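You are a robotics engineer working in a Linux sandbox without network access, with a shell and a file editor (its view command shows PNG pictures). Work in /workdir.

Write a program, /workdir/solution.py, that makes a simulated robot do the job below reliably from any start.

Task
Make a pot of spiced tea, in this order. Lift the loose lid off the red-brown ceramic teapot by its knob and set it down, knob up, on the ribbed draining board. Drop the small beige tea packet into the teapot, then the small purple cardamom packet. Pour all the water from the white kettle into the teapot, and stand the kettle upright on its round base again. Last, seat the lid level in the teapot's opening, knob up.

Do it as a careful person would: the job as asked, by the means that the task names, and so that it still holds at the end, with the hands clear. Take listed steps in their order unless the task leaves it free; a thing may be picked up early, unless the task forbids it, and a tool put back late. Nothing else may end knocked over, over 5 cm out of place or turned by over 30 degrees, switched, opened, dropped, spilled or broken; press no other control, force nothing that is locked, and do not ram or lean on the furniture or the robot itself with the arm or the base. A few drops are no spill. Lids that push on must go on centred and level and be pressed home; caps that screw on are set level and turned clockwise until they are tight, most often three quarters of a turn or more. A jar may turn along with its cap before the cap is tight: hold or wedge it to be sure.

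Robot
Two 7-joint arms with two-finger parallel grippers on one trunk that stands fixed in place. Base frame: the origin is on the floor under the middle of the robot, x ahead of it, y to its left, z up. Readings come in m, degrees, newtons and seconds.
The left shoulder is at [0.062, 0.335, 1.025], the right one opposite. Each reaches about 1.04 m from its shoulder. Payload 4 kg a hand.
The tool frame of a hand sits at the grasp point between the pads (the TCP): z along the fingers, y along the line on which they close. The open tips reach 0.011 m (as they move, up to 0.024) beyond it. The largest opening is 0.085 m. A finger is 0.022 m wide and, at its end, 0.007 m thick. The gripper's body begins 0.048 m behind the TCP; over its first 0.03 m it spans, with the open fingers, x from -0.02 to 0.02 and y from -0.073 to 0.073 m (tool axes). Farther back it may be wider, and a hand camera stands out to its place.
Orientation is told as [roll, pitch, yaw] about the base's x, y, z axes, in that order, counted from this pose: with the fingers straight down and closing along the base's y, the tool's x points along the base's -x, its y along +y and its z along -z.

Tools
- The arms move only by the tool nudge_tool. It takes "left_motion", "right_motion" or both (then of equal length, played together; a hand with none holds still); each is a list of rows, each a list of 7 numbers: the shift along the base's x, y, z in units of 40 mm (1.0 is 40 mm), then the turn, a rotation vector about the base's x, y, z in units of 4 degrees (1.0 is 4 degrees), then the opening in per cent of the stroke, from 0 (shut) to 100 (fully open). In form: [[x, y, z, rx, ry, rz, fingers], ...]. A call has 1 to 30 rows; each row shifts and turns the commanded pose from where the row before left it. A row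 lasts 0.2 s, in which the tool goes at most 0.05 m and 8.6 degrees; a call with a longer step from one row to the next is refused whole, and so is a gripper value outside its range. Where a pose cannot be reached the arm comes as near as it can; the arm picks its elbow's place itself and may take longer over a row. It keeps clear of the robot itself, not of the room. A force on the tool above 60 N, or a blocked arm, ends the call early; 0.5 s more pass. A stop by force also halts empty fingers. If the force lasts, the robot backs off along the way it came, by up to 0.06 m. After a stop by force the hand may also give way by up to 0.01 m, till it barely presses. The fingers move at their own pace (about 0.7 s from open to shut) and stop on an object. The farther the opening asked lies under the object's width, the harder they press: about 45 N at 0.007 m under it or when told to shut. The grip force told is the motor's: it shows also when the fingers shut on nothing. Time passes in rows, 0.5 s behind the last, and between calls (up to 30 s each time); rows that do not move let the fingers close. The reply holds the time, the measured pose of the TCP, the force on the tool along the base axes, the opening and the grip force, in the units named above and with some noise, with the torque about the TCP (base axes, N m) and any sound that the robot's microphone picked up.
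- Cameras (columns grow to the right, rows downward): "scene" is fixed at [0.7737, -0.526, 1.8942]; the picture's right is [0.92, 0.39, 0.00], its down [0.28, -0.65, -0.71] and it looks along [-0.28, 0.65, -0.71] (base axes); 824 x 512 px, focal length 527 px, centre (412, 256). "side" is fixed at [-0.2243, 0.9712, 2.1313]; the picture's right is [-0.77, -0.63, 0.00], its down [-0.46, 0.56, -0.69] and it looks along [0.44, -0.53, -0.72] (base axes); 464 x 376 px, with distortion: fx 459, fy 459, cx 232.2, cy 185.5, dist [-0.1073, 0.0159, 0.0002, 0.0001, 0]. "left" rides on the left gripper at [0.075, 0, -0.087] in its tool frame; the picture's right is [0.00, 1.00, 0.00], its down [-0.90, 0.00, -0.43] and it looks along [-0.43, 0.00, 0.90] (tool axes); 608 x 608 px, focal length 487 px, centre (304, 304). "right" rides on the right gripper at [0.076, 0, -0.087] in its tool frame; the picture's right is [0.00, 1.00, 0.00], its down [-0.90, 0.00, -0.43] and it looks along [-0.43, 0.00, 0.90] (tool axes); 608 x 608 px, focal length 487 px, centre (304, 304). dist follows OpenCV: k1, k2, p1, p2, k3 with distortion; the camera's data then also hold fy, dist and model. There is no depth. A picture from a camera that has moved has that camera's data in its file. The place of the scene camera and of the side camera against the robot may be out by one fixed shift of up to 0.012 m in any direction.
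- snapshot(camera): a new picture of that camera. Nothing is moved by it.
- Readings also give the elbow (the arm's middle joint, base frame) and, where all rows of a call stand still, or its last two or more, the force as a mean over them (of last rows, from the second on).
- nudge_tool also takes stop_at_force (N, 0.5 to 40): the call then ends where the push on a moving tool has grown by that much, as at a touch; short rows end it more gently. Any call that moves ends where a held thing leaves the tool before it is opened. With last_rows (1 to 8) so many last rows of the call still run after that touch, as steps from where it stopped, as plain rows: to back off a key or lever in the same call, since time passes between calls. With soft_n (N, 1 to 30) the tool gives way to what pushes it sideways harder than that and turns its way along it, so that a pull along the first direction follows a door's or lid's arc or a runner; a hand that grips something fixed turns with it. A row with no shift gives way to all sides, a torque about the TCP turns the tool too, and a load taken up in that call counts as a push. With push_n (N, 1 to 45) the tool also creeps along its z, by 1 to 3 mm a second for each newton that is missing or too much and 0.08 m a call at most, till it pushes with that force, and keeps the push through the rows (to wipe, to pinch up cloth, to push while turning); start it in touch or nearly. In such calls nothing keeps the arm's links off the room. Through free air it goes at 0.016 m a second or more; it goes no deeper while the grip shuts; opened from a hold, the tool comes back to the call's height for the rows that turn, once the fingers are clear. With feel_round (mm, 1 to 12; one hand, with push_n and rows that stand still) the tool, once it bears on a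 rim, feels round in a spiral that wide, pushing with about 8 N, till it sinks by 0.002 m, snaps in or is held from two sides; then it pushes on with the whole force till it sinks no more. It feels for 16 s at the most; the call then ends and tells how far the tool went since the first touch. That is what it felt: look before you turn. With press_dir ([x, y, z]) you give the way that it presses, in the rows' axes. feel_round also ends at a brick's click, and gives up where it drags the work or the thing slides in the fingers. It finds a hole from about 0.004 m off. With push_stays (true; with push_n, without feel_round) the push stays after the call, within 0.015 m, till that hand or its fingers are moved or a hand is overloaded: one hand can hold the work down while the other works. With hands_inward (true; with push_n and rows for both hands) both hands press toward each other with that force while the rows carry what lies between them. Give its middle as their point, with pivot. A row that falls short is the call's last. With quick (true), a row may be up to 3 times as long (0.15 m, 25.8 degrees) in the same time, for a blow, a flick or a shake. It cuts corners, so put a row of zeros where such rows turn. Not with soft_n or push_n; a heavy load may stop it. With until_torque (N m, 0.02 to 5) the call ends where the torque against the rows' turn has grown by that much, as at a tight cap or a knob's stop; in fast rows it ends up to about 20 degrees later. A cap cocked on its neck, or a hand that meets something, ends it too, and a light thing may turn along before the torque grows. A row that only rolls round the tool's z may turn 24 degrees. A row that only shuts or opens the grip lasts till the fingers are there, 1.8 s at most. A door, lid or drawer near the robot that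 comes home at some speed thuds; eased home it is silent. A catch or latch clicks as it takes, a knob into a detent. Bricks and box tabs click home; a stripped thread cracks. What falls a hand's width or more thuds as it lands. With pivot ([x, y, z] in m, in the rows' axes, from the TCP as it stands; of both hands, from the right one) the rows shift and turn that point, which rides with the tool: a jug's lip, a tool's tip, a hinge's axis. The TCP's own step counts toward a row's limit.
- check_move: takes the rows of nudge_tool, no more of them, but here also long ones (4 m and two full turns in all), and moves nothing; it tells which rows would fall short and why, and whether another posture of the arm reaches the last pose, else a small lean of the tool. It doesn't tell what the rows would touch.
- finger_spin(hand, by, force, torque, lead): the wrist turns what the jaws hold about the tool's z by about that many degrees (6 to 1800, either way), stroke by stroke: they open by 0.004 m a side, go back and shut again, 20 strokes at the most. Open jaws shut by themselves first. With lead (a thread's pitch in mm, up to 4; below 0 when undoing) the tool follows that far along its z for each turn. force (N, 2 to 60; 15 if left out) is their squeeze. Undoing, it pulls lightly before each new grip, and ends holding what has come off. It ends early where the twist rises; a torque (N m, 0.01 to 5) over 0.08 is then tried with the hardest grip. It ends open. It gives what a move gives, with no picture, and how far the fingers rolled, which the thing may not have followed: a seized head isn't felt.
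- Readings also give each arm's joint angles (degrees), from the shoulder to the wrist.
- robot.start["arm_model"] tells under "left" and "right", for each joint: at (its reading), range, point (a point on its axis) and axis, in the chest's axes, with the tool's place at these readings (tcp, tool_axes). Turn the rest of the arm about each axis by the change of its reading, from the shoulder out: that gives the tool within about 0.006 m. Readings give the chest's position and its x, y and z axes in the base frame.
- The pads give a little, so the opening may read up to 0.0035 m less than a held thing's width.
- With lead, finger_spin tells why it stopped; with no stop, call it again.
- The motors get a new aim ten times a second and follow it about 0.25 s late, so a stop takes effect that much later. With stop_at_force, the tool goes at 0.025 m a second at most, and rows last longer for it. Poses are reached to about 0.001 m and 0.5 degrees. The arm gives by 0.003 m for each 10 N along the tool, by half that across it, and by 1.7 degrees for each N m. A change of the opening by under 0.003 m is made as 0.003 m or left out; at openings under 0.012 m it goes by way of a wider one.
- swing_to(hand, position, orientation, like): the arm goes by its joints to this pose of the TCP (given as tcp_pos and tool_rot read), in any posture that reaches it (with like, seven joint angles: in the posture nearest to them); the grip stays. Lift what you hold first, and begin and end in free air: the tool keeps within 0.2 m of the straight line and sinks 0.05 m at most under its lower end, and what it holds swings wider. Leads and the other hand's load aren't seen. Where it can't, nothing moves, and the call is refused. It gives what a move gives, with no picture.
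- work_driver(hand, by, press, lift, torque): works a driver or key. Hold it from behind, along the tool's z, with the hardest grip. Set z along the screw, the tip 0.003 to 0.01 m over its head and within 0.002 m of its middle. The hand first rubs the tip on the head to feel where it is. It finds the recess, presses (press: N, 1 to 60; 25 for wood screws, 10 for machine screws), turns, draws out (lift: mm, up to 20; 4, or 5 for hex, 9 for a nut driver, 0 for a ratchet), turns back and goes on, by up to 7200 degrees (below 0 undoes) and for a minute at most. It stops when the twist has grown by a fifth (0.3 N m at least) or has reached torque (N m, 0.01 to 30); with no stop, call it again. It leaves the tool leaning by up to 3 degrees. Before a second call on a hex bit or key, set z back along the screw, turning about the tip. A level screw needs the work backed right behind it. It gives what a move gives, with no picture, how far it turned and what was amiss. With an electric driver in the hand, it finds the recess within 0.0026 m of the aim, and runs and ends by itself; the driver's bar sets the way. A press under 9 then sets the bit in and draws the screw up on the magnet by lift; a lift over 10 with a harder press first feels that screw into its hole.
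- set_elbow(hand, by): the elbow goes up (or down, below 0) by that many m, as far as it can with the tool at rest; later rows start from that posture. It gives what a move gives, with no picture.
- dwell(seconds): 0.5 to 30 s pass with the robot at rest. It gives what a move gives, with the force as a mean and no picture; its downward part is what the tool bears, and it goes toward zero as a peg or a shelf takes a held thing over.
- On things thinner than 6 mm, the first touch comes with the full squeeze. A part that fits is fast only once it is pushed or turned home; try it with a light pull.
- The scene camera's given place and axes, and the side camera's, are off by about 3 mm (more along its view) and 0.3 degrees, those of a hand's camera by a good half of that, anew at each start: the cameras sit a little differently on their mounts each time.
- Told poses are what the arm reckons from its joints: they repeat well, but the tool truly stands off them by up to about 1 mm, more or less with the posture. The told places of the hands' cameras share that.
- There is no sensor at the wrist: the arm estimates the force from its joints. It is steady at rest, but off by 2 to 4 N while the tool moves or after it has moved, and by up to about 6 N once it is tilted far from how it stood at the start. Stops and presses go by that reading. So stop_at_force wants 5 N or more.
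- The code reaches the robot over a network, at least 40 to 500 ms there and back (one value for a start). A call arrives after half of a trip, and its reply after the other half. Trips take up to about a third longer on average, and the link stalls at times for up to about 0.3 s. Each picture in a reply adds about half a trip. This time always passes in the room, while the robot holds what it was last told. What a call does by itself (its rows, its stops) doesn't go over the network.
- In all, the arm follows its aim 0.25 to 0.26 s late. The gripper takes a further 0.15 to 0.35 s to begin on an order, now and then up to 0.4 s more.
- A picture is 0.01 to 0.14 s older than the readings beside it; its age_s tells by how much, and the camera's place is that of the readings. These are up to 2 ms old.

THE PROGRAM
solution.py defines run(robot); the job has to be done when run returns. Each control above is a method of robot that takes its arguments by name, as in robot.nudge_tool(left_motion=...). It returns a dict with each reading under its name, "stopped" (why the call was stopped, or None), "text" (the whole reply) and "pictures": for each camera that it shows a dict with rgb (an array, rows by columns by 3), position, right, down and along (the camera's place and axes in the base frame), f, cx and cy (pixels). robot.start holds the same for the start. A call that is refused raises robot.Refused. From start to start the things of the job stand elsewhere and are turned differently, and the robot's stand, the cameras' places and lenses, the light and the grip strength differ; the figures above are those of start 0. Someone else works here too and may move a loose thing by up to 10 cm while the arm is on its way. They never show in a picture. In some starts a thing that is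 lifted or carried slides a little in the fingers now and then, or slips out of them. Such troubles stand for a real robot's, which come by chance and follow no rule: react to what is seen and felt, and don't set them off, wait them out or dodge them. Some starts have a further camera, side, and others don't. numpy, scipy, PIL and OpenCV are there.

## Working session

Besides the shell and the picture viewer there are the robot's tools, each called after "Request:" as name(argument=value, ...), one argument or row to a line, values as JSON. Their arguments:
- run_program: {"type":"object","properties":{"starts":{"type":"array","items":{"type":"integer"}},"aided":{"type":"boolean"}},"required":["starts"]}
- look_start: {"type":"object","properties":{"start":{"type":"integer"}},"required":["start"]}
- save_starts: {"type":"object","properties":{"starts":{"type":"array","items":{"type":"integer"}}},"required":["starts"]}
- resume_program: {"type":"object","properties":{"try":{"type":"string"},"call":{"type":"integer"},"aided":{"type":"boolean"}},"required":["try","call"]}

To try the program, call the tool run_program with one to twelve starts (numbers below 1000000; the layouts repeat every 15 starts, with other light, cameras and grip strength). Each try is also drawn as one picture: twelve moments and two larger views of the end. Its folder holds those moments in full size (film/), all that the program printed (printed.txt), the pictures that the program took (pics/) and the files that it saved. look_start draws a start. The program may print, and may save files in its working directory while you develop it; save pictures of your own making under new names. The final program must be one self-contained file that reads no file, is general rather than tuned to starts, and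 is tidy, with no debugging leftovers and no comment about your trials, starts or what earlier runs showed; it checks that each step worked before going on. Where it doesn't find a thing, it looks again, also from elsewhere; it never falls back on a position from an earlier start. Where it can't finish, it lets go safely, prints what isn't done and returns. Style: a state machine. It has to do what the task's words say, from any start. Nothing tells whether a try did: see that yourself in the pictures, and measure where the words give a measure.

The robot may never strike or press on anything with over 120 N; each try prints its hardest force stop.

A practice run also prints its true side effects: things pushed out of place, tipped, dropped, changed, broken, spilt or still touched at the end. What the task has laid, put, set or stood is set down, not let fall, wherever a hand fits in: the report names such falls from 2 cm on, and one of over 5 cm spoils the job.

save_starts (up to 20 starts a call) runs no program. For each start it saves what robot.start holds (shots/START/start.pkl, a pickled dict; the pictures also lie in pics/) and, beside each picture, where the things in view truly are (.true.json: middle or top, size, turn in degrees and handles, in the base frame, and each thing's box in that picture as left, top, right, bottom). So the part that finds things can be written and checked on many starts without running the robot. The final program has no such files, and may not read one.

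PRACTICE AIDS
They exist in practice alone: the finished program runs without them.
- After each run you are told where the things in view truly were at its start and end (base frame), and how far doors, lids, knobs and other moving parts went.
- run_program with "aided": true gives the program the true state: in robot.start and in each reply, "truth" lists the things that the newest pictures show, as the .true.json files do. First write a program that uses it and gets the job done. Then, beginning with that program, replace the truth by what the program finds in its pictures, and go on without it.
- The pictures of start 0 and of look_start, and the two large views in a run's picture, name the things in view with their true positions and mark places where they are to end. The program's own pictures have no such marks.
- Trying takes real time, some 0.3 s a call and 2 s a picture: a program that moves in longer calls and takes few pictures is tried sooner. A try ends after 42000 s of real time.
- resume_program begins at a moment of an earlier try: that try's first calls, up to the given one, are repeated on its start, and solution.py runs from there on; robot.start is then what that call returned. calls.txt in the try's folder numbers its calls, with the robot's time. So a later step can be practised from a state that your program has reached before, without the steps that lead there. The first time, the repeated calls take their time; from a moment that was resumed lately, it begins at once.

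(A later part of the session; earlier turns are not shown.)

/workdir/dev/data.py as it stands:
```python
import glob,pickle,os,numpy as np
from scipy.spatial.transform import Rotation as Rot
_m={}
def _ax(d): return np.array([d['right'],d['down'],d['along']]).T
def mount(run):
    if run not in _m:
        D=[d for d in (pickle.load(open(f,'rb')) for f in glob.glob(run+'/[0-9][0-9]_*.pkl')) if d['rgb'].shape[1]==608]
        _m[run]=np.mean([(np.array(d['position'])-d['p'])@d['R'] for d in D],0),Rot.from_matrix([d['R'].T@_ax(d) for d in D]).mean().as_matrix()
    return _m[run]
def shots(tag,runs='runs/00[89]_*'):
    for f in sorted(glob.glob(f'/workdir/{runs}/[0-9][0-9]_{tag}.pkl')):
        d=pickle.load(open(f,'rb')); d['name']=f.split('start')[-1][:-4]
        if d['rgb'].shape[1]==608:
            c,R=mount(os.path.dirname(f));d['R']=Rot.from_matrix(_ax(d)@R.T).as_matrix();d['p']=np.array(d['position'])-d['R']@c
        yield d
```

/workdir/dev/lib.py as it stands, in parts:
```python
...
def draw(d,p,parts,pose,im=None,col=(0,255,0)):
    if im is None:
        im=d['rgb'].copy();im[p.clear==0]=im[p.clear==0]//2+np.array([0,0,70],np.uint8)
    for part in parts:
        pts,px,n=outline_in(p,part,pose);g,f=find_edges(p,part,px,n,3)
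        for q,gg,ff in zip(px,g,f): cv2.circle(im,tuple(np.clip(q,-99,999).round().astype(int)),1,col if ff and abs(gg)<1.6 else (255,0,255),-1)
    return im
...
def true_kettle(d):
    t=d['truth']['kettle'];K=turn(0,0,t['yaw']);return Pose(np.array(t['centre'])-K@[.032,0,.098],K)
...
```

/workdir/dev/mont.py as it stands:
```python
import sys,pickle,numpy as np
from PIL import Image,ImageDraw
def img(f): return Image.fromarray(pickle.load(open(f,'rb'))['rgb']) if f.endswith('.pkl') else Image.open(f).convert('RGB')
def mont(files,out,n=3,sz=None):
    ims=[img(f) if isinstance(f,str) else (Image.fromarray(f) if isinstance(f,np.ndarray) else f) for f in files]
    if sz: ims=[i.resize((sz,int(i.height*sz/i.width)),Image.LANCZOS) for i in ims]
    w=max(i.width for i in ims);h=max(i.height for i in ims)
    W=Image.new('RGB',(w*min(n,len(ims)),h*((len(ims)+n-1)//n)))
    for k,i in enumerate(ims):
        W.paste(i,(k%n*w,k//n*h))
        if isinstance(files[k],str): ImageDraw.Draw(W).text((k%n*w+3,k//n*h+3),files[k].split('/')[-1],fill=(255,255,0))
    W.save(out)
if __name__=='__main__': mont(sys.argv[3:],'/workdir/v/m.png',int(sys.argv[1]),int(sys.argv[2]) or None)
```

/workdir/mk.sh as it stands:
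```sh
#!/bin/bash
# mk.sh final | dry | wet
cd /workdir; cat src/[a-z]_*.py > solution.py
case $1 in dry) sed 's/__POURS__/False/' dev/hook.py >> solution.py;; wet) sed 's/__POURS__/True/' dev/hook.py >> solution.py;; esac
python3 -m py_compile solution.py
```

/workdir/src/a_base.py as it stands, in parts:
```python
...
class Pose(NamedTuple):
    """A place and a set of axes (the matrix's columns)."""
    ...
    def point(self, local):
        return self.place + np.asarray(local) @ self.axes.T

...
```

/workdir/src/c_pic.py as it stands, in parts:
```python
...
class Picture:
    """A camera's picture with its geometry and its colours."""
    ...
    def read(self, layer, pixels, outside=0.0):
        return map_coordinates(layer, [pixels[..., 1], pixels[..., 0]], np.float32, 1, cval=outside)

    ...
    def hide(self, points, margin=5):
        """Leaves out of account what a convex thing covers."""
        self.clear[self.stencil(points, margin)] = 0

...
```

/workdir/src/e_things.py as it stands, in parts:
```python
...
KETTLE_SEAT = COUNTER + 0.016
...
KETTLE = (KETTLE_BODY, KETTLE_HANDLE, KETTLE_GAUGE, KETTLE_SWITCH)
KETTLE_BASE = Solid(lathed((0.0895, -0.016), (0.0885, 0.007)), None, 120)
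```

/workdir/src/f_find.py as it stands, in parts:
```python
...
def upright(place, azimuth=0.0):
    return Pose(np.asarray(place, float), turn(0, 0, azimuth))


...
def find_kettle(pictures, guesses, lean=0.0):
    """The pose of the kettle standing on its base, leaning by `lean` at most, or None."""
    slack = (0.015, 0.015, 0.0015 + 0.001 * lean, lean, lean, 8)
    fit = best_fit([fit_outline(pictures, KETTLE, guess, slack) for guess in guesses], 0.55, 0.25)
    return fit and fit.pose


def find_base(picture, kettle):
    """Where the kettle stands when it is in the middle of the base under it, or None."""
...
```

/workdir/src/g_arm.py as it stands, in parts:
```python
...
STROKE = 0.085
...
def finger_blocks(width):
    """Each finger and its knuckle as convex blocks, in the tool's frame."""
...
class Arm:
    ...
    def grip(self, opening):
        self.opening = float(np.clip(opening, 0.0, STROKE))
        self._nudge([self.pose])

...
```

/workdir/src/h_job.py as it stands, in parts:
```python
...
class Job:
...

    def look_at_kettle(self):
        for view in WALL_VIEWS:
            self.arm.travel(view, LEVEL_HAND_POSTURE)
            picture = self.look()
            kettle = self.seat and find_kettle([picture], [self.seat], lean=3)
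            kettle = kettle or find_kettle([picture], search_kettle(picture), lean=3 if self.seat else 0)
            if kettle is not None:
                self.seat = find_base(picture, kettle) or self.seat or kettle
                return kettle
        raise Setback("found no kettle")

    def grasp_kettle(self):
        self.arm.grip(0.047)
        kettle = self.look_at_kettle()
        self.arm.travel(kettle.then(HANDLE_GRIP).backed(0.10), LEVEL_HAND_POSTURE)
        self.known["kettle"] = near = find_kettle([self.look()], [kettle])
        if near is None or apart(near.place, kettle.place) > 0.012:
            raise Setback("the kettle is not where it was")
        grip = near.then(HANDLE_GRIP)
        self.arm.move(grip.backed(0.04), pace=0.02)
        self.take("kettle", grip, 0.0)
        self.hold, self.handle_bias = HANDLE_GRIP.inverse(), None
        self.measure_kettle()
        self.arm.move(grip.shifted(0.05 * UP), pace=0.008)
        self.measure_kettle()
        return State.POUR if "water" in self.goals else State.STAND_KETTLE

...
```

```bash
cd /workdir && cat >> dev/lib.py <<'E'
def load(f,hide=True):
    d=pickle.load(open(f,'rb'));p=Picture(d);d['name']=f
    if f.endswith('left.pkl'):
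        t=Pose(d['p'],d['R']);p.eye+=d['R']@d['shift']
        if hide:
            for b in finger_blocks(d['w']): p.hide(t.point(b),5)
    return d,p
E
cat > /tmp/t.py <<'E'
exec(open('/workdir/dev/lib.py').read())
d,p=load('runs/013_start28/026_grasp_kettle_left.pkl')
k=find_kettle([p],[true_kettle(d)])
b=find_base(p,k)
im=draw(d,p,KETTLE,k);im=draw(d,p,[KETTLE_BASE],b,im,(0,255,255))
cv2.imwrite('v/a.png',cv2.resize(im,None,fx=1.5,fy=1.5)[...,::-1])
E
python3 /tmp/t.py; ./mk.sh dry
```

```text
(no output)
```

View /workdir/v/a.png

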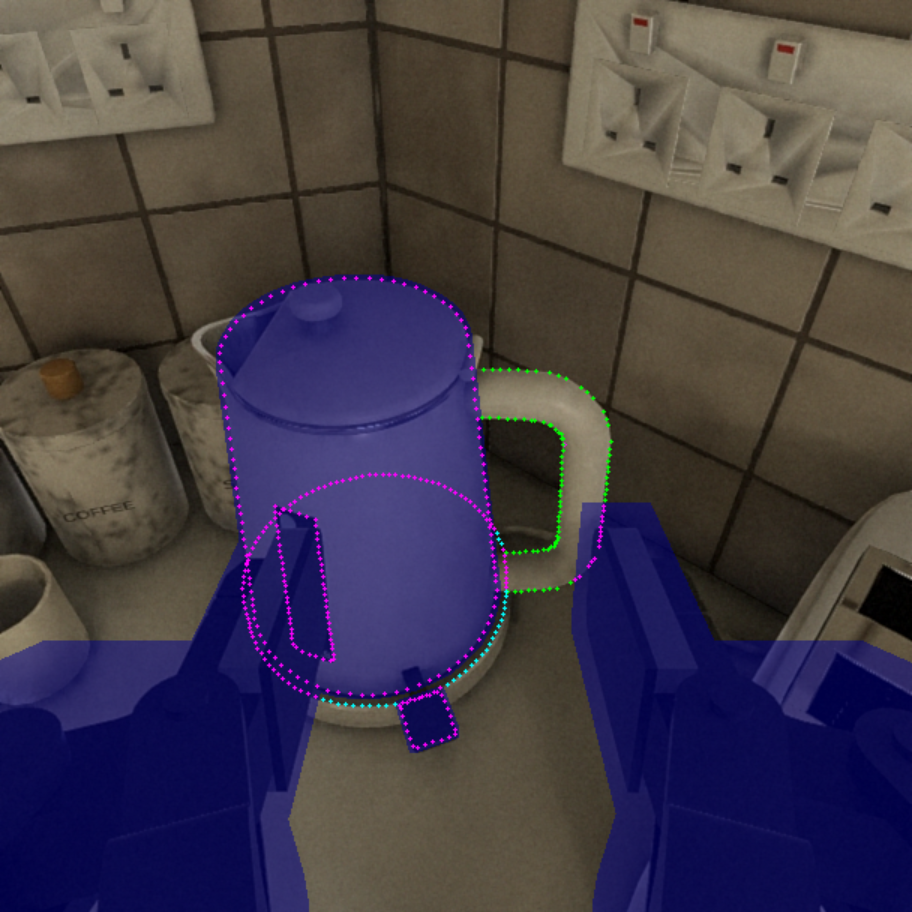

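```bash
cd /workdir && ls runs/013_start28/pics | grep png | tail -8; cat > /tmp/t.py <<'E'
exec(open('/workdir/dev/lib.py').read())
ims=[]
for f in ['027_grasp_kettle','028_grasp_kettle','029_grasp_kettle','030_pour']:
    d,p=load(f'runs/013_start28/{f}_left.pkl',False)
    ims.append(draw(d,p,[KETTLE_BASE],upright([.674,.651,KETTLE_SEAT])))
cv2.imwrite('v/a.png',np.vstack([np.hstack(ims[:2]),np.hstack(ims[2:])])[...,::-1])
E
python3 /tmp/t.py
```

```text
088_scene.png
089_side.png
093_left.png
096_left.png
101_left.png
103_left.png
106_left.png
107_scene.png
```

View /workdir/v/a.png

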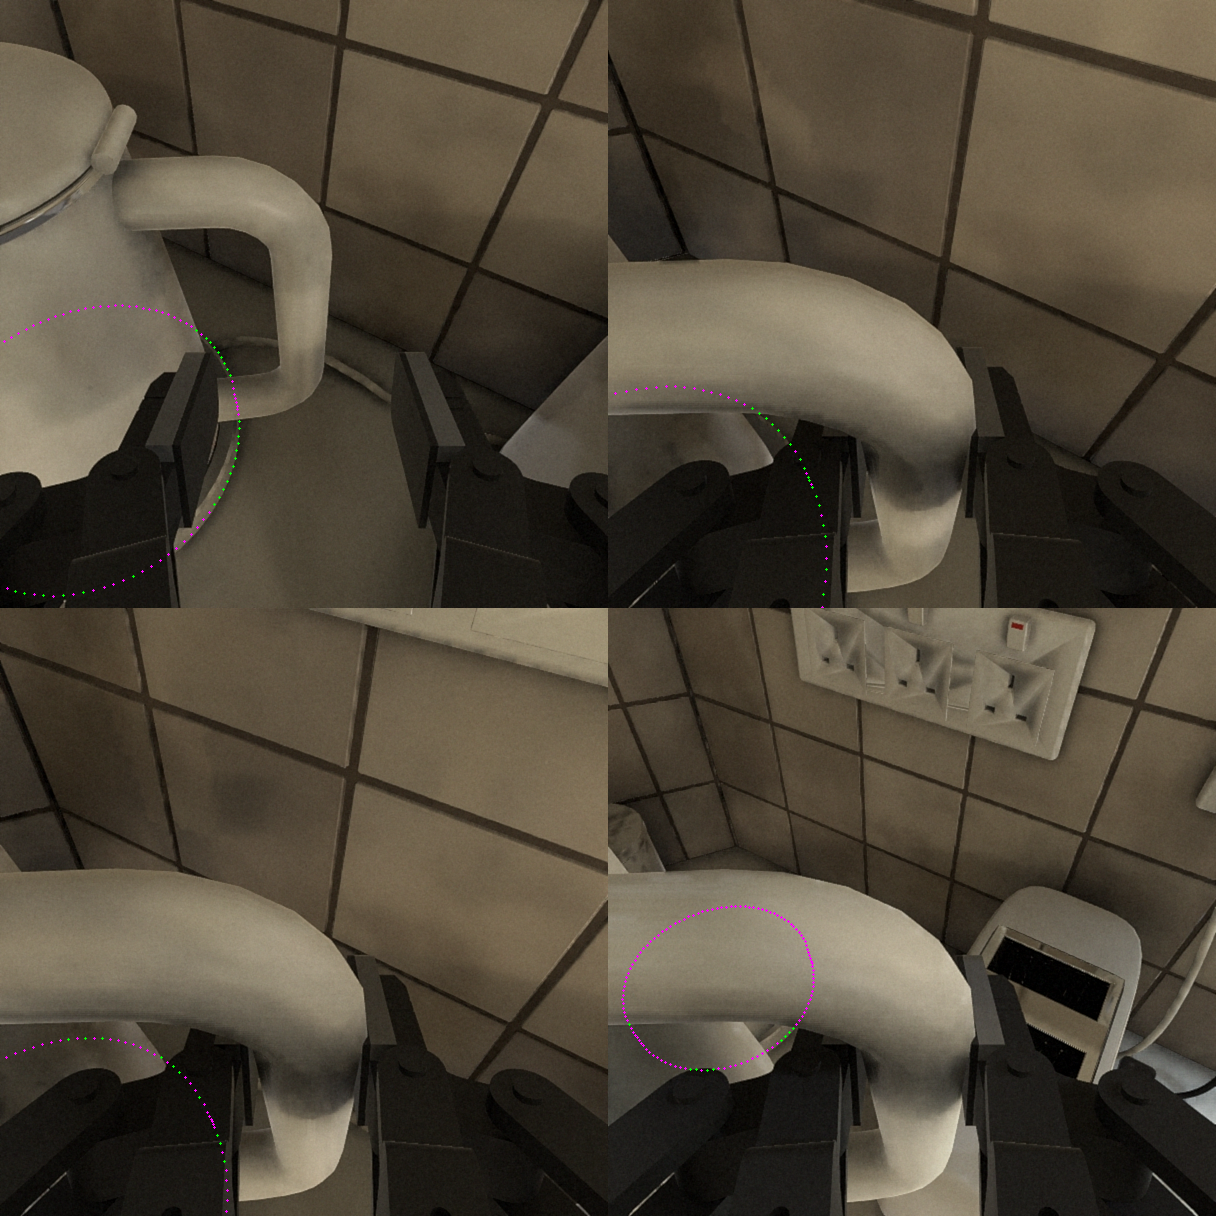

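```bash
cd /workdir && python3 - <<'E'
p='src/h_job.py'; s=open(p).read()
s=s.replace("                self.seat = find_base(picture, kettle) or self.seat or kettle\n","                self.seat = self.seat or kettle\n")
s=s.replace('''        self.arm.grip(0.047)
        kettle = self.look_at_kettle()
''','''        kettle = self.look_at_kettle()
        self.arm.grip(0.047)
''')
s=s.replace('''    def look_at_kettle(self):
''','''    def look_at_kettle(self):
        self.arm.grip(STROKE)
''')
open(p,'w').write(s)
E
./mk.sh dry
```

```text
(no output)
```

Request:
run_program(
  starts=[29,30,31,32,33,34,35,36],
  aided=true,
)

```text
start 29: the program crashed; ended at 145 s after 87 calls; force stops 0; side effects: kettle is still touched; picture: runs/014_start29/film.png
truly, at the start (base frame, m): teapot lid middle [0.388, 0.471, 1.039], turned -111.0 degrees; draining board top [0.55, 0.085, 0.918], turned 0.0 degrees; assam packet middle [0.653, 0.169, 0.925], turned 74.0 degrees; teapot middle [0.389, 0.474, 0.969], turned -111.0 degrees; cardamom packet middle [0.423, 0.042, 0.925], turned 121.0 degrees; kettle middle [0.74, 0.623, 1.024], turned -60.0 degrees; tap spout middle [0.686, -0.211, 1.179], turned to 0.0 degrees (shut 0.0, open 72.0); gas hob front left knob middle [0.284, 0.665, 0.93], turned to 0.0 degrees (shut 0.0, open 160.0); cold tap middle [0.763, -0.285, 0.966], turned to 0.0 degrees (shut 0.0, open 80.0)
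truly, at the end (base frame, m): teapot lid middle [0.561, 0.065, 0.938], turned -111.0 degrees; draining board top [0.55, 0.085, 0.918], turned 0.0 degrees; teapot middle [0.389, 0.474, 0.969], turned -111.0 degrees; kettle middle [0.559, 0.459, 1.199], turned -59.0 degrees; kettle base top [0.724, 0.651, 0.927], turned 0.0 degrees; kettle lid middle [0.546, 0.488, 1.298], turned to -0.0 degrees (shut 0.0, open 82.0); kettle switch middle [0.488, 0.384, 1.127], turned to 0.0 degrees (shut 0.0, open 14.0); toaster lever middle [0.755, 0.339, 1.032], slid to -0.0 (shut 0.0, open 0.068); corner socket third switch middle [0.882, 0.462, 1.241], turned to 20.0 degrees (shut 0.0, open 20.0); kettle plug middle [0.871, 0.289, 1.2], turned -90.0 degrees; drainer socket first switch middle [0.882, 0.289, 1.241], turned to 20.0 degrees (shut 0.0, open 20.0); toaster middle [0.755, 0.367, 0.995], turned 0.0 degrees; corner socket second switch middle [0.882, 0.53, 1.241], turned to 20.0 degrees (shut 0.0, open 20.0); toaster plug middle [0.871, 0.221, 1.2], turned -90.0 degrees; drainer socket second switch middle [0.882, 0.221, 1.241], turned to 20.0 degrees (shut 0.0, open 20.0); toaster cancel button middle [0.725, 0.305, 0.944], slid to -0.0 (shut 0.0, open 0.002)
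truly, parts that move: tap spout turns from 0 (shut) to 72 (open) degrees: 0 at the start, 0 to 0 on the way, 0 at the end; gas hob front left knob turns from 0 (shut) to 160 (open) degrees: 0 at the start, 0 to 0 on the way, 0 at the end; cold tap turns from 0 (shut) to 80 (open) degrees: 0 at the start, 0 to 0 on the way, 0 at the end; kettle switch turns from 0 (shut) to 14 (open) degrees: 0 at the start, 0 to 0 on the way, 0 at the end; gas hob back left knob turns from 0 (shut) to 160 (open) degrees: 0 at the start, 0 to 0 on the way, 0 at the end; kettle lid turns from 0 (shut) to 82 (open) degrees: -0 at the start, -0 to -0 on the way, -0 at the end; toaster lever slides from 0 (shut) to 68 (open) mm: -0 at the start, -0 to -0 on the way, -0 at the end; toaster cancel button slides from 0 (shut) to 2 (open) mm: -0 at the start, -0 to -0 on the way, -0 at the end
Traceback (most recent call last):
  File "solution.py", line 1277, in run
    j.run(); print('   shift', j.arm.camera_shift * 1000, 'cpu', _time.process_time())
    ~~~~~^^
  File "solution.py", line 815, in run
    state = getattr(self, state.name.lower())()
  File "solution.py", line 1268, in g
    _S['state'] = st.name.lower(); print(st.name); return f(self)
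                                                          ~^^^^^^
  File "solution.py", line 1120, in pour
    seen = self.pot_from_afar()
  File "solution.py", line 1255, in g
    r = f(self, *a, **k); after(self, r, *a); return r
  File "solution.py", line 897, in pot_from_afar
    picture = self.arm.look(camera)
  File "solution.py", line 694, in look
    data = self._call("snapshot", camera=camera)["pictures"][camera]
           ~~~~~~~~~~^^^^^^^^^^^^^^^^^^^^^^^^^^^
  File "solution.py", line 1237, in _call
    if d > .004: print('!! moved' if d > .012 else '   moved', n, o['centre'], o['yaw'], '->', t['centre'], t['yaw'], 'tilt', t['tilt'], 'in', _S['state'])
                                                                                                                              ~^^^^^^^^
KeyError: 'tilt'

start 30: the program crashed; ended at 179 s after 87 calls; force stops 0; side effects: kettle is still touched; picture: runs/014_start30/film.png
truly, at the start (base frame, m): teapot lid middle [0.396, 0.494, 1.039], turned 90.0 degrees; draining board top [0.5, 0.085, 0.918], turned 0.0 degrees; assam packet middle [0.426, 0.003, 0.925], turned 58.0 degrees; teapot middle [0.396, 0.49, 0.969], turned 90.0 degrees; cardamom packet middle [0.372, 0.168, 0.925], turned -114.0 degrees; kettle middle [0.69, 0.623, 1.024], turned -60.0 degrees; tap spout middle [0.636, -0.211, 1.179], turned to 0.0 degrees (shut 0.0, open 72.0); cold tap middle [0.713, -0.285, 0.966], turned to 0.0 degrees (shut 0.0, open 80.0); hot tap middle [0.713, -0.155, 0.966], turned to 0.0 degrees (shut 0.0, open 80.0); sink plug middle [0.68, -0.11, 0.933], turned 0.0 degrees
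truly, at the end (base frame, m): teapot lid middle [0.532, 0.097, 0.938], turned 90.0 degrees; draining board top [0.5, 0.085, 0.918], turned 0.0 degrees; teapot middle [0.396, 0.49, 0.969], turned 90.0 degrees; kettle middle [0.514, 0.453, 1.198], turned -59.0 degrees; kettle base top [0.674, 0.651, 0.927], turned 0.0 degrees; kettle lid middle [0.501, 0.48, 1.298], turned to -0.0 degrees (shut 0.0, open 82.0); kettle switch middle [0.444, 0.38, 1.125], turned to 0.0 degrees (shut 0.0, open 14.0); toaster lever middle [0.705, 0.339, 1.032], slid to -0.0 (shut 0.0, open 0.068); kettle plug middle [0.821, 0.289, 1.2], turned -90.0 degrees; corner socket third switch middle [0.832, 0.462, 1.241], turned to 20.0 degrees (shut 0.0, open 20.0); drainer socket first switch middle [0.832, 0.289, 1.241], turned to 20.0 degrees (shut 0.0, open 20.0); toaster middle [0.705, 0.367, 0.995], turned 0.0 degrees; tap spout middle [0.636, -0.211, 1.179], turned to 0.0 degrees (shut 0.0, open 72.0); toaster plug middle [0.821, 0.221, 1.2], turned -90.0 degrees; corner socket second switch middle [0.832, 0.53, 1.241], turned to 20.0 degrees (shut 0.0, open 20.0); drainer socket second switch middle [0.832, 0.221, 1.241], turned to 20.0 degrees (shut 0.0, open 20.0)
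truly, parts that move: tap spout turns from 0 (shut) to 72 (open) degrees: 0 at the start, 0 to 0 on the way, 0 at the end; cold tap turns from 0 (shut) to 80 (open) degrees: 0 at the start, 0 to 0 on the way, 0 at the end; hot tap turns from 0 (shut) to 80 (open) degrees: 0 at the start, 0 to 0 on the way, 0 at the end; gas hob front left knob turns from 0 (shut) to 160 (open) degrees: 0 at the start, 0 to 0 on the way, 0 at the end; kettle switch turns from 0 (shut) to 14 (open) degrees: 0 at the start, 0 to 0 on the way, 0 at the end; kettle lid turns from 0 (shut) to 82 (open) degrees: -0 at the start, -0 to -0 on the way, -0 at the end; toaster lever slides from 0 (shut) to 68 (open) mm: -0 at the start, -0 to -0 on the way, -0 at the end; gas hob back left knob turns from 0 (shut) to 160 (open) degrees: 0 at the start, 0 to 0 on the way, 0 at the end
Traceback (most recent call last):
  File "solution.py", line 1277, in run
    j.run(); print('   shift', j.arm.camera_shift * 1000, 'cpu', _time.process_time())
    ~~~~~^^
  File "solution.py", line 815, in run
    state = getattr(self, state.name.lower())()
  File "solution.py", line 1268, in g
    _S['state'] = st.name.lower(); print(st.name); return f(self)
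                                                          ~^^^^^^
  File "solution.py", line 1120, in pour
    seen = self.pot_from_afar()
  File "solution.py", line 1255, in g
    r = f(self, *a, **k); after(self, r, *a); return r
  File "solution.py", line 897, in pot_from_afar
    picture = self.arm.look(camera)
  File "solution.py", line 694, in look
    data = self._call("snapshot", camera=camera)["pictures"][camera]
           ~~~~~~~~~~^^^^^^^^^^^^^^^^^^^^^^^^^^^
  File "solution.py", line 1237, in _call
    if d > .004: print('!! moved' if d > .012 else '   moved', n, o['centre'], o['yaw'], '->', t['centre'], t['yaw'], 'tilt', t['tilt'], 'in', _S['state'])
                                                                                                                              ~^^^^^^^^
KeyError: 'tilt'

start 31: the program crashed; ended at 147 s after 87 calls; force stops 0; side effects: kettle is still touched; picture: runs/014_start31/film.png
truly, at the start (base frame, m): teapot lid middle [0.463, 0.46, 1.039], turned -37.0 degrees; draining board top [0.6, 0.135, 0.918], turned 0.0 degrees; assam packet middle [0.711, 0.218, 0.925], turned 161.0 degrees; teapot middle [0.46, 0.462, 0.969], turned -37.0 degrees; cardamom packet middle [0.612, 0.12, 0.925], turned -77.0 degrees; kettle middle [0.79, 0.673, 1.024], turned -60.0 degrees; tap spout middle [0.736, -0.161, 1.179], turned to 0.0 degrees (shut 0.0, open 72.0)
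truly, at the end (base frame, m): teapot lid middle [0.481, 0.187, 0.938], turned -38.0 degrees; draining board top [0.6, 0.135, 0.918], turned 0.0 degrees; teapot middle [0.46, 0.462, 0.969], turned -37.0 degrees; cardamom packet middle [0.462, 0.443, 0.997], turned 180.0 degrees; kettle middle [0.613, 0.511, 1.197], turned -59.0 degrees; kettle base top [0.774, 0.701, 0.927], turned 0.0 degrees; kettle lid middle [0.599, 0.537, 1.297], turned to -0.0 degrees (shut 0.0, open 82.0); kettle switch middle [0.542, 0.439, 1.123], turned to 0.0 degrees (shut 0.0, open 14.0); toaster lever middle [0.805, 0.389, 1.032], slid to -0.0 (shut 0.0, open 0.068); kettle plug middle [0.921, 0.339, 1.2], turned -90.0 degrees; corner socket third switch middle [0.932, 0.512, 1.241], turned to 20.0 degrees (shut 0.0, open 20.0); drainer socket first switch middle [0.932, 0.339, 1.241], turned to 20.0 degrees (shut 0.0, open 20.0); toaster middle [0.805, 0.417, 0.995], turned 0.0 degrees; corner socket second switch middle [0.932, 0.58, 1.241], turned to 20.0 degrees (shut 0.0, open 20.0); toaster plug middle [0.921, 0.271, 1.2], turned -90.0 degrees; drainer socket second switch middle [0.932, 0.271, 1.241], turned to 20.0 degrees (shut 0.0, open 20.0)
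truly, parts that move: tap spout turns from 0 (shut) to 72 (open) degrees: 0 at the start, 0 to 0 on the way, 0 at the end; gas hob front left knob turns from 0 (shut) to 160 (open) degrees: 0 at the start, 0 to 0 on the way, 0 at the end; kettle switch turns from 0 (shut) to 14 (open) degrees: 0 at the start, 0 to 0 on the way, 0 at the end; toaster lever slides from 0 (shut) to 68 (open) mm: -0 at the start, -0 to -0 on the way, -0 at the end; kettle lid turns from 0 (shut) to 82 (open) degrees: -0 at the start, -0 to -0 on the way, -0 at the end; corner cupboard drawer slides from 0 (shut) to 390 (open) mm: 0 at the start, 0 to 0 on the way, 0 at the end; gas hob back left knob turns from 0 (shut) to 160 (open) degrees: 0 at the start, 0 to 0 on the way, 0 at the end; toaster browning dial turns from 0 (shut) to 250 (open) degrees: 100 at the start, 100 to 100 on the way, 100 at the end
Traceback (most recent call last):
  File "solution.py", line 1277, in run
    j.run(); print('   shift', j.arm.camera_shift * 1000, 'cpu', _time.process_time())
    ~~~~~^^
  File "solution.py", line 815, in run
    state = getattr(self, state.name.lower())()
  File "solution.py", line 1268, in g
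    _S['state'] = st.name.lower(); print(st.name); return f(self)
                                                          ~^^^^^^
  File "solution.py", line 1120, in pour
    seen = self.pot_from_afar()
  File "solution.py", line 1255, in g
    r = f(self, *a, **k); after(self, r, *a); return r
  File "solution.py", line 897, in pot_from_afar
    picture = self.arm.look(camera)
  File "solution.py", line 694, in look
    data = self._call("snapshot", camera=camera)["pictures"][camera]
           ~~~~~~~~~~^^^^^^^^^^^^^^^^^^^^^^^^^^^
  File "solution.py", line 1237, in _call
    if d > .004: print('!! moved' if d > .012 else '   moved', n, o['centre'], o['yaw'], '->', t['centre'], t['yaw'], 'tilt', t['tilt'], 'in', _S['state'])
                                                                                                                              ~^^^^^^^^
KeyError: 'tilt'

start 32: the program ran to its end; ended at 278 s after 132 calls; force stops 0; side effects: none; picture: runs/014_start32/film.png
truly, at the start (base frame, m): teapot lid middle [0.464, 0.401, 1.039], turned -3.0 degrees; draining board top [0.6, 0.035, 0.918], turned 0.0 degrees; assam packet middle [0.729, -0.063, 0.925], turned -123.0 degrees; teapot middle [0.46, 0.401, 0.969], turned -3.0 degrees; cardamom packet middle [0.439, -0.074, 0.925], turned 157.0 degrees; kettle middle [0.79, 0.573, 1.024], turned -60.0 degrees; tap spout middle [0.736, -0.261, 1.179], turned to 0.0 degrees (shut 0.0, open 72.0)
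truly, at the end (base frame, m): teapot lid middle [0.461, 0.402, 1.039], turned -3.0 degrees; draining board top [0.6, 0.035, 0.918], turned 0.0 degrees; teapot middle [0.46, 0.401, 0.969], turned -3.0 degrees; kettle middle [0.788, 0.57, 1.024], turned -57.0 degrees; gas hob front left knob middle [0.334, 0.615, 0.93], turned to 0.0 degrees (shut 0.0, open 160.0); tap spout middle [0.736, -0.261, 1.179], turned to 0.0 degrees (shut 0.0, open 72.0); gas hob back left knob middle [0.397, 0.714, 0.93], turned to 0.0 degrees (shut 0.0, open 160.0); oven temperature dial middle [0.191, 0.526, 0.812], turned to 0.0 degrees (shut 0.0, open 260.0)
truly, parts that move: tap spout turns from 0 (shut) to 72 (open) degrees: 0 at the start, 0 to 0 on the way, 0 at the end; gas hob front left knob turns from 0 (shut) to 160 (open) degrees: 0 at the start, 0 to 0 on the way, 0 at the end; gas hob back left knob turns from 0 (shut) to 160 (open) degrees: 0 at the start, 0 to 0 on the way, 0 at the end; kettle switch turns from 0 (shut) to 14 (open) degrees: 0 at the start, 0 to 0 on the way, 0 at the end; kettle lid turns from 0 (shut) to 82 (open) degrees: -0 at the start, -0 to -0 on the way, -0 at the end; toaster lever slides from 0 (shut) to 68 (open) mm: -0 at the start, -0 to -0 on the way, -0 at the end; toaster cancel button slides from 0 (shut) to 2 (open) mm: -0 at the start, -0 to -0 on the way, -0 at the end; corner cupboard drawer slides from 0 (shut) to 390 (open) mm: 0 at the start, 0 to 0 on the way, 0 at the end
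278.0 The tea is made.

start 33: the program ran to its end; ended at 172 s after 103 calls; force stops 0; side effects: none; picture: runs/014_start33/film.png
truly, at the start (base frame, m): teapot lid middle [0.362, 0.419, 1.039], turned -39.0 degrees; draining board top [0.5, 0.085, 0.918], turned 0.0 degrees; assam packet middle [0.614, 0.0, 0.925], turned -42.0 degrees; teapot middle [0.359, 0.421, 0.969], turned -39.0 degrees; cardamom packet middle [0.331, 0.166, 0.925], turned -10.0 degrees; kettle middle [0.69, 0.623, 1.024], turned -60.0 degrees; tap spout middle [0.636, -0.211, 1.179], turned to 0.0 degrees (shut 0.0, open 72.0); cold tap middle [0.713, -0.285, 0.966], turned to 0.0 degrees (shut 0.0, open 80.0); hot tap middle [0.713, -0.155, 0.966], turned to 0.0 degrees (shut 0.0, open 80.0); sink plug middle [0.68, -0.11, 0.933], turned 0.0 degrees
truly, at the end (base frame, m): teapot lid middle [0.486, 0.092, 0.938], turned -40.0 degrees; draining board top [0.5, 0.085, 0.918], turned 0.0 degrees; assam packet middle [0.614, 0.0, 0.925], turned -42.0 degrees; teapot middle [0.359, 0.421, 0.969], turned -39.0 degrees; cardamom packet middle [0.331, 0.166, 0.925], turned -10.0 degrees; kettle middle [0.69, 0.623, 1.024], turned -60.0 degrees; sink plug middle [0.68, -0.11, 0.933], turned 0.0 degrees; hot tap middle [0.713, -0.155, 0.966], turned to 0.0 degrees (shut 0.0, open 80.0); tap spout middle [0.636, -0.211, 1.179], turned to 0.0 degrees (shut 0.0, open 72.0); toaster cord middle [0.808, 0.22, 1.014]; corner cupboard drawer middle [0.417, 0.205, 0.796], slid to 0.0 (shut 0.0, open 0.39); toaster browning dial middle [0.735, 0.302, 0.944], turned to 100.0 degrees (shut 0.0, open 250.0); ribbed flask middle [0.885, -0.1, 1.025], turned 0.0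 degrees; cold tap middle [0.713, -0.285, 0.966], turned to 0.0 degrees (shut 0.0, open 80.0); toaster lever middle [0.705, 0.339, 1.032], slid to -0.0 (shut 0.0, open 0.068); toaster middle [0.705, 0.367, 0.995], turned 0.0 degrees
truly, parts that move: tap spout turns from 0 (shut) to 72 (open) degrees: 0 at the start, 0 to 0 on the way, 0 at the end; cold tap turns from 0 (shut) to 80 (open) degrees: 0 at the start, 0 to 0 on the way, 0 at the end; hot tap turns from 0 (shut) to 80 (open) degrees: 0 at the start, 0 to 0 on the way, 0 at the end; gas hob front left knob turns from 0 (shut) to 160 (open) degrees: 0 at the start, 0 to 0 on the way, 0 at the end; kettle switch turns from 0 (shut) to 14 (open) degrees: 0 at the start, 0 to 0 on the way, 0 at the end; toaster lever slides from 0 (shut) to 68 (open) mm: -0 at the start, -0 to -0 on the way, -0 at the end; kettle lid turns from 0 (shut) to 82 (open) degrees: -0 at the start, -0 to -0 on the way, -0 at the end; gas hob back left knob turns from 0 (shut) to 160 (open) degrees: 0 at the start, 0 to 0 on the way, 0 at the end
54.8 Setback while trying to take a packet: beige: not where it was
74.3 Setback while trying to take a packet: beige: not where it was
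93.9 Setback while trying to take a packet: beige: not where it was
113.2 Setback while trying to take a packet: beige: not where it was
132.8 Setback while trying to take a packet: beige: not where it was
152.2 Setback while trying to take a packet: beige: not where it was
171.8 Setback while trying to take a packet: beige: not where it was
171.8 Not done: the tea packet in the teapot; the cardamom packet in the teapot; the water poured into the teapot; the kettle back on its base; the lid seated in the teapot

start 34: the program crashed; ended at 175 s after 87 calls; force stops 0; side effects: kettle is still touched; picture: runs/014_start34/film.png
truly, at the start (base frame, m): teapot lid middle [0.408, 0.417, 1.039], turned -166.0 degrees; draining board top [0.55, 0.135, 0.918], turned 0.0 degrees; assam packet middle [0.697, 0.054, 0.925], turned -151.0 degrees; teapot middle [0.411, 0.418, 0.969], turned -166.0 degrees; cardamom packet middle [0.418, 0.13, 0.925], turned 58.0 degrees; kettle middle [0.74, 0.673, 1.024], turned -60.0 degrees; tap spout middle [0.686, -0.161, 1.179], turned to 0.0 degrees (shut 0.0, open 72.0); cold tap middle [0.763, -0.235, 0.966], turned to 0.0 degrees (shut 0.0, open 80.0)
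truly, at the end (base frame, m): teapot lid middle [0.568, 0.143, 0.938], turned -166.0 degrees; draining board top [0.55, 0.135, 0.918], turned 0.0 degrees; teapot middle [0.411, 0.418, 0.969], turned -166.0 degrees; cardamom packet middle [0.41, 0.428, 0.939], turned 88.0 degrees; kettle middle [0.565, 0.503, 1.193], turned -60.0 degrees; kettle base top [0.724, 0.701, 0.927], turned 0.0 degrees; kettle lid middle [0.553, 0.537, 1.291], turned to -0.0 degrees (shut 0.0, open 82.0); kettle switch middle [0.492, 0.427, 1.126], turned to -0.0 degrees (shut 0.0, open 14.0); toaster lever middle [0.755, 0.389, 1.032], slid to -0.0 (shut 0.0, open 0.068); kettle plug middle [0.871, 0.339, 1.2], turned -90.0 degrees; corner socket third switch middle [0.882, 0.512, 1.241], turned to 20.0 degrees (shut 0.0, open 20.0); drainer socket first switch middle [0.882, 0.339, 1.241], turned to 20.0 degrees (shut 0.0, open 20.0); toaster middle [0.755, 0.417, 0.995], turned 0.0 degrees; corner socket second switch middle [0.882, 0.58, 1.241], turned to 20.0 degrees (shut 0.0, open 20.0); toaster plug middle [0.871, 0.271, 1.2], turned -90.0 degrees; drainer socket second switch middle [0.882, 0.271, 1.241], turned to 20.0 degrees (shut 0.0, open 20.0)
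truly, parts that move: tap spout turns from 0 (shut) to 72 (open) degrees: 0 at the start, 0 to 0 on the way, 0 at the end; cold tap turns from 0 (shut) to 80 (open) degrees: 0 at the start, 0 to 0 on the way, 0 at the end; gas hob front left knob turns from 0 (shut) to 160 (open) degrees: 0 at the start, 0 to 0 on the way, 0 at the end; toaster lever slides from 0 (shut) to 68 (open) mm: -0 at the start, -0 to -0 on the way, -0 at the end; kettle switch turns from 0 (shut) to 14 (open) degrees: 0 at the start, 0 to 0 on the way, -0 at the end; corner cupboard drawer slides from 0 (shut) to 390 (open) mm: 0 at the start, 0 to 0 on the way, 0 at the end; kettle lid turns from 0 (shut) to 82 (open) degrees: -0 at the start, -0 to -0 on the way, -0 at the end; toaster browning dial turns from 0 (shut) to 250 (open) degrees: 100 at the start, 100 to 100 on the way, 100 at the end
Traceback (most recent call last):
  File "solution.py", line 1277, in run
    j.run(); print('   shift', j.arm.camera_shift * 1000, 'cpu', _time.process_time())
    ~~~~~^^
  File "solution.py", line 815, in run
    state = getattr(self, state.name.lower())()
  File "solution.py", line 1268, in g
    _S['state'] = st.name.lower(); print(st.name); return f(self)
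                                                          ~^^^^^^
  File "solution.py", line 1120, in pour
    seen = self.pot_from_afar()
  File "solution.py", line 1255, in g
    r = f(self, *a, **k); after(self, r, *a); return r
  File "solution.py", line 897, in pot_from_afar
    picture = self.arm.look(camera)
  File "solution.py", line 694, in look
    data = self._call("snapshot", camera=camera)["pictures"][camera]
           ~~~~~~~~~~^^^^^^^^^^^^^^^^^^^^^^^^^^^
  File "solution.py", line 1237, in _call
    if d > .004: print('!! moved' if d > .012 else '   moved', n, o['centre'], o['yaw'], '->', t['centre'], t['yaw'], 'tilt', t['tilt'], 'in', _S['state'])
                                                                                                                              ~^^^^^^^^
KeyError: 'tilt'

start 35: the program ran to its end; ended at 225 s after 126 calls; force stops 0; side effects: none; picture: runs/014_start35/film.png
truly, at the start (base frame, m): teapot lid middle [0.398, 0.443, 1.039], turned -19.0 degrees; draining board top [0.55, 0.085, 0.918], turned 0.0 degrees; assam packet middle [0.602, 0.028, 0.925], turned -67.0 degrees; teapot middle [0.395, 0.444, 0.969], turned -19.0 degrees; cardamom packet middle [0.494, 0.089, 0.925], turned -25.0 degrees; kettle middle [0.74, 0.623, 1.024], turned -60.0 degrees; tap spout middle [0.686, -0.211, 1.179], turned to 0.0 degrees (shut 0.0, open 72.0); cold tap middle [0.763, -0.285, 0.966], turned to 0.0 degrees (shut 0.0, open 80.0)
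truly, at the end (base frame, m): teapot lid middle [0.395, 0.443, 1.039], turned -19.0 degrees; draining board top [0.55, 0.085, 0.918], turned 0.0 degrees; assam packet middle [0.399, 0.421, 0.943], turned -17.0 degrees; teapot middle [0.395, 0.444, 0.969], turned -19.0 degrees; kettle middle [0.74, 0.622, 1.024], turned -59.0 degrees; tap spout middle [0.686, -0.211, 1.179], turned to 0.0 degrees (shut 0.0, open 72.0); gas hob front left knob middle [0.284, 0.665, 0.93], turned to 0.0 degrees (shut 0.0, open 160.0); cold tap middle [0.763, -0.285, 0.966], turned to 0.0 degrees (shut 0.0, open 80.0); gas hob back left knob middle [0.347, 0.764, 0.93], turned to 0.0 degrees (shut 0.0, open 160.0)
truly, parts that move: tap spout turns from 0 (shut) to 72 (open) degrees: 0 at the start, 0 to 0 on the way, 0 at the end; cold tap turns from 0 (shut) to 80 (open) degrees: 0 at the start, 0 to 0 on the way, 0 at the end; gas hob front left knob turns from 0 (shut) to 160 (open) degrees: 0 at the start, 0 to 0 on the way, 0 at the end; kettle switch turns from 0 (shut) to 14 (open) degrees: 0 at the start, 0 to 0 on the way, 0 at the end; kettle lid turns from 0 (shut) to 82 (open) degrees: -0 at the start, -0 to -0 on the way, -0 at the end; toaster lever slides from 0 (shut) to 68 (open) mm: -0 at the start, -0 to -0 on the way, -0 at the end; gas hob back left knob turns from 0 (shut) to 160 (open) degrees: 0 at the start, 0 to 0 on the way, 0 at the end; corner cupboard drawer slides from 0 (shut) to 390 (open) mm: 0 at the start, 0 to 0 on the way, 0 at the end
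119.5 !! moved beige [0.399, 0.435, 0.943] -18.0 -> [0.399, 0.421, 0.943] -18.0 tilt 90 in drop_packet
225.2 The tea is made.

start 36: the program crashed; ended at 157 s after 87 calls; force stops 0; side effects: kettle is still touched; picture: runs/014_start36/film.png
truly, at the start (base frame, m): teapot lid middle [0.426, 0.463, 1.039], turned -97.0 degrees; draining board top [0.55, 0.085, 0.918], turned 0.0 degrees; assam packet middle [0.722, 0.219, 0.925], turned 71.0 degrees; teapot middle [0.426, 0.467, 0.969], turned -97.0 degrees; cardamom packet middle [0.497, 0.053, 0.925], turned 151.0 degrees; kettle middle [0.74, 0.623, 1.024], turned -60.0 degrees; tap spout middle [0.686, -0.211, 1.179], turned to 0.0 degrees (shut 0.0, open 72.0); cold tap middle [0.763, -0.285, 0.966], turned to 0.0 degrees (shut 0.0, open 80.0)
truly, at the end (base frame, m): teapot lid middle [0.575, 0.164, 0.938], turned -98.0 degrees; draining board top [0.55, 0.085, 0.918], turned 0.0 degrees; teapot middle [0.426, 0.467, 0.969], turned -97.0 degrees; kettle middle [0.562, 0.458, 1.194], turned -59.0 degrees; kettle base top [0.724, 0.651, 0.927], turned 0.0 degrees; kettle lid middle [0.546, 0.488, 1.293], turned to -0.0 degrees (shut 0.0, open 82.0); kettle switch middle [0.492, 0.384, 1.121], turned to 0.0 degrees (shut 0.0, open 14.0); toaster lever middle [0.755, 0.339, 1.032], slid to -0.0 (shut 0.0, open 0.068); kettle plug middle [0.871, 0.289, 1.2], turned -90.0 degrees; corner socket third switch middle [0.882, 0.462, 1.241], turned to 20.0 degrees (shut 0.0, open 20.0); drainer socket first switch middle [0.882, 0.289, 1.241], turned to 20.0 degrees (shut 0.0, open 20.0); toaster middle [0.755, 0.367, 0.995], turned 0.0 degrees; corner socket second switch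 middle [0.882, 0.53, 1.241], turned to 20.0 degrees (shut 0.0, open 20.0); toaster plug middle [0.871, 0.221, 1.2], turned -90.0 degrees; drainer socket second switch middle [0.882, 0.221, 1.241], turned to 20.0 degrees (shut 0.0, open 20.0); tap spout middle [0.686, -0.211, 1.179], turned to 0.0 degrees (shut 0.0, open 72.0)
truly, parts that move: tap spout turns from 0 (shut) to 72 (open) degrees: 0 at the start, 0 to 0 on the way, 0 at the end; cold tap turns from 0 (shut) to 80 (open) degrees: 0 at the start, 0 to 0 on the way, 0 at the end; gas hob front left knob turns from 0 (shut) to 160 (open) degrees: 0 at the start, 0 to 0 on the way, 0 at the end; kettle switch turns from 0 (shut) to 14 (open) degrees: 0 at the start, 0 to 0 on the way, 0 at the end; kettle lid turns from 0 (shut) to 82 (open) degrees: -0 at the start, -0 to -0 on the way, -0 at the end; toaster lever slides from 0 (shut) to 68 (open) mm: -0 at the start, -0 to -0 on the way, -0 at the end; gas hob back left knob turns from 0 (shut) to 160 (open) degrees: 0 at the start, 0 to 0 on the way, 0 at the end; corner cupboard drawer slides from 0 (shut) to 390 (open) mm: 0 at the start, 0 to 0 on the way, 0 at the end
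Traceback (most recent call last):
  File "solution.py", line 1277, in run
    j.run(); print('   shift', j.arm.camera_shift * 1000, 'cpu', _time.process_time())
    ~~~~~^^
  File "solution.py", line 815, in run
    state = getattr(self, state.name.lower())()
  File "solution.py", line 1268, in g
    _S['state'] = st.name.lower(); print(st.name); return f(self)
                                                          ~^^^^^^
  File "solution.py", line 1120, in pour
    seen = self.pot_from_afar()
  File "solution.py", line 1255, in g
    r = f(self, *a, **k); after(self, r, *a); return r
  File "solution.py", line 897, in pot_from_afar
    picture = self.arm.look(camera)
  File "solution.py", line 694, in look
    data = self._call("snapshot", camera=camera)["pictures"][camera]
           ~~~~~~~~~~^^^^^^^^^^^^^^^^^^^^^^^^^^^
  File "solution.py", line 1237, in _call
    if d > .004: print('!! moved' if d > .012 else '   moved', n, o['centre'], o['yaw'], '->', t['centre'], t['yaw'], 'tilt', t['tilt'], 'in', _S['state'])
                                                                                                                              ~^^^^^^^^
KeyError: 'tilt'
```

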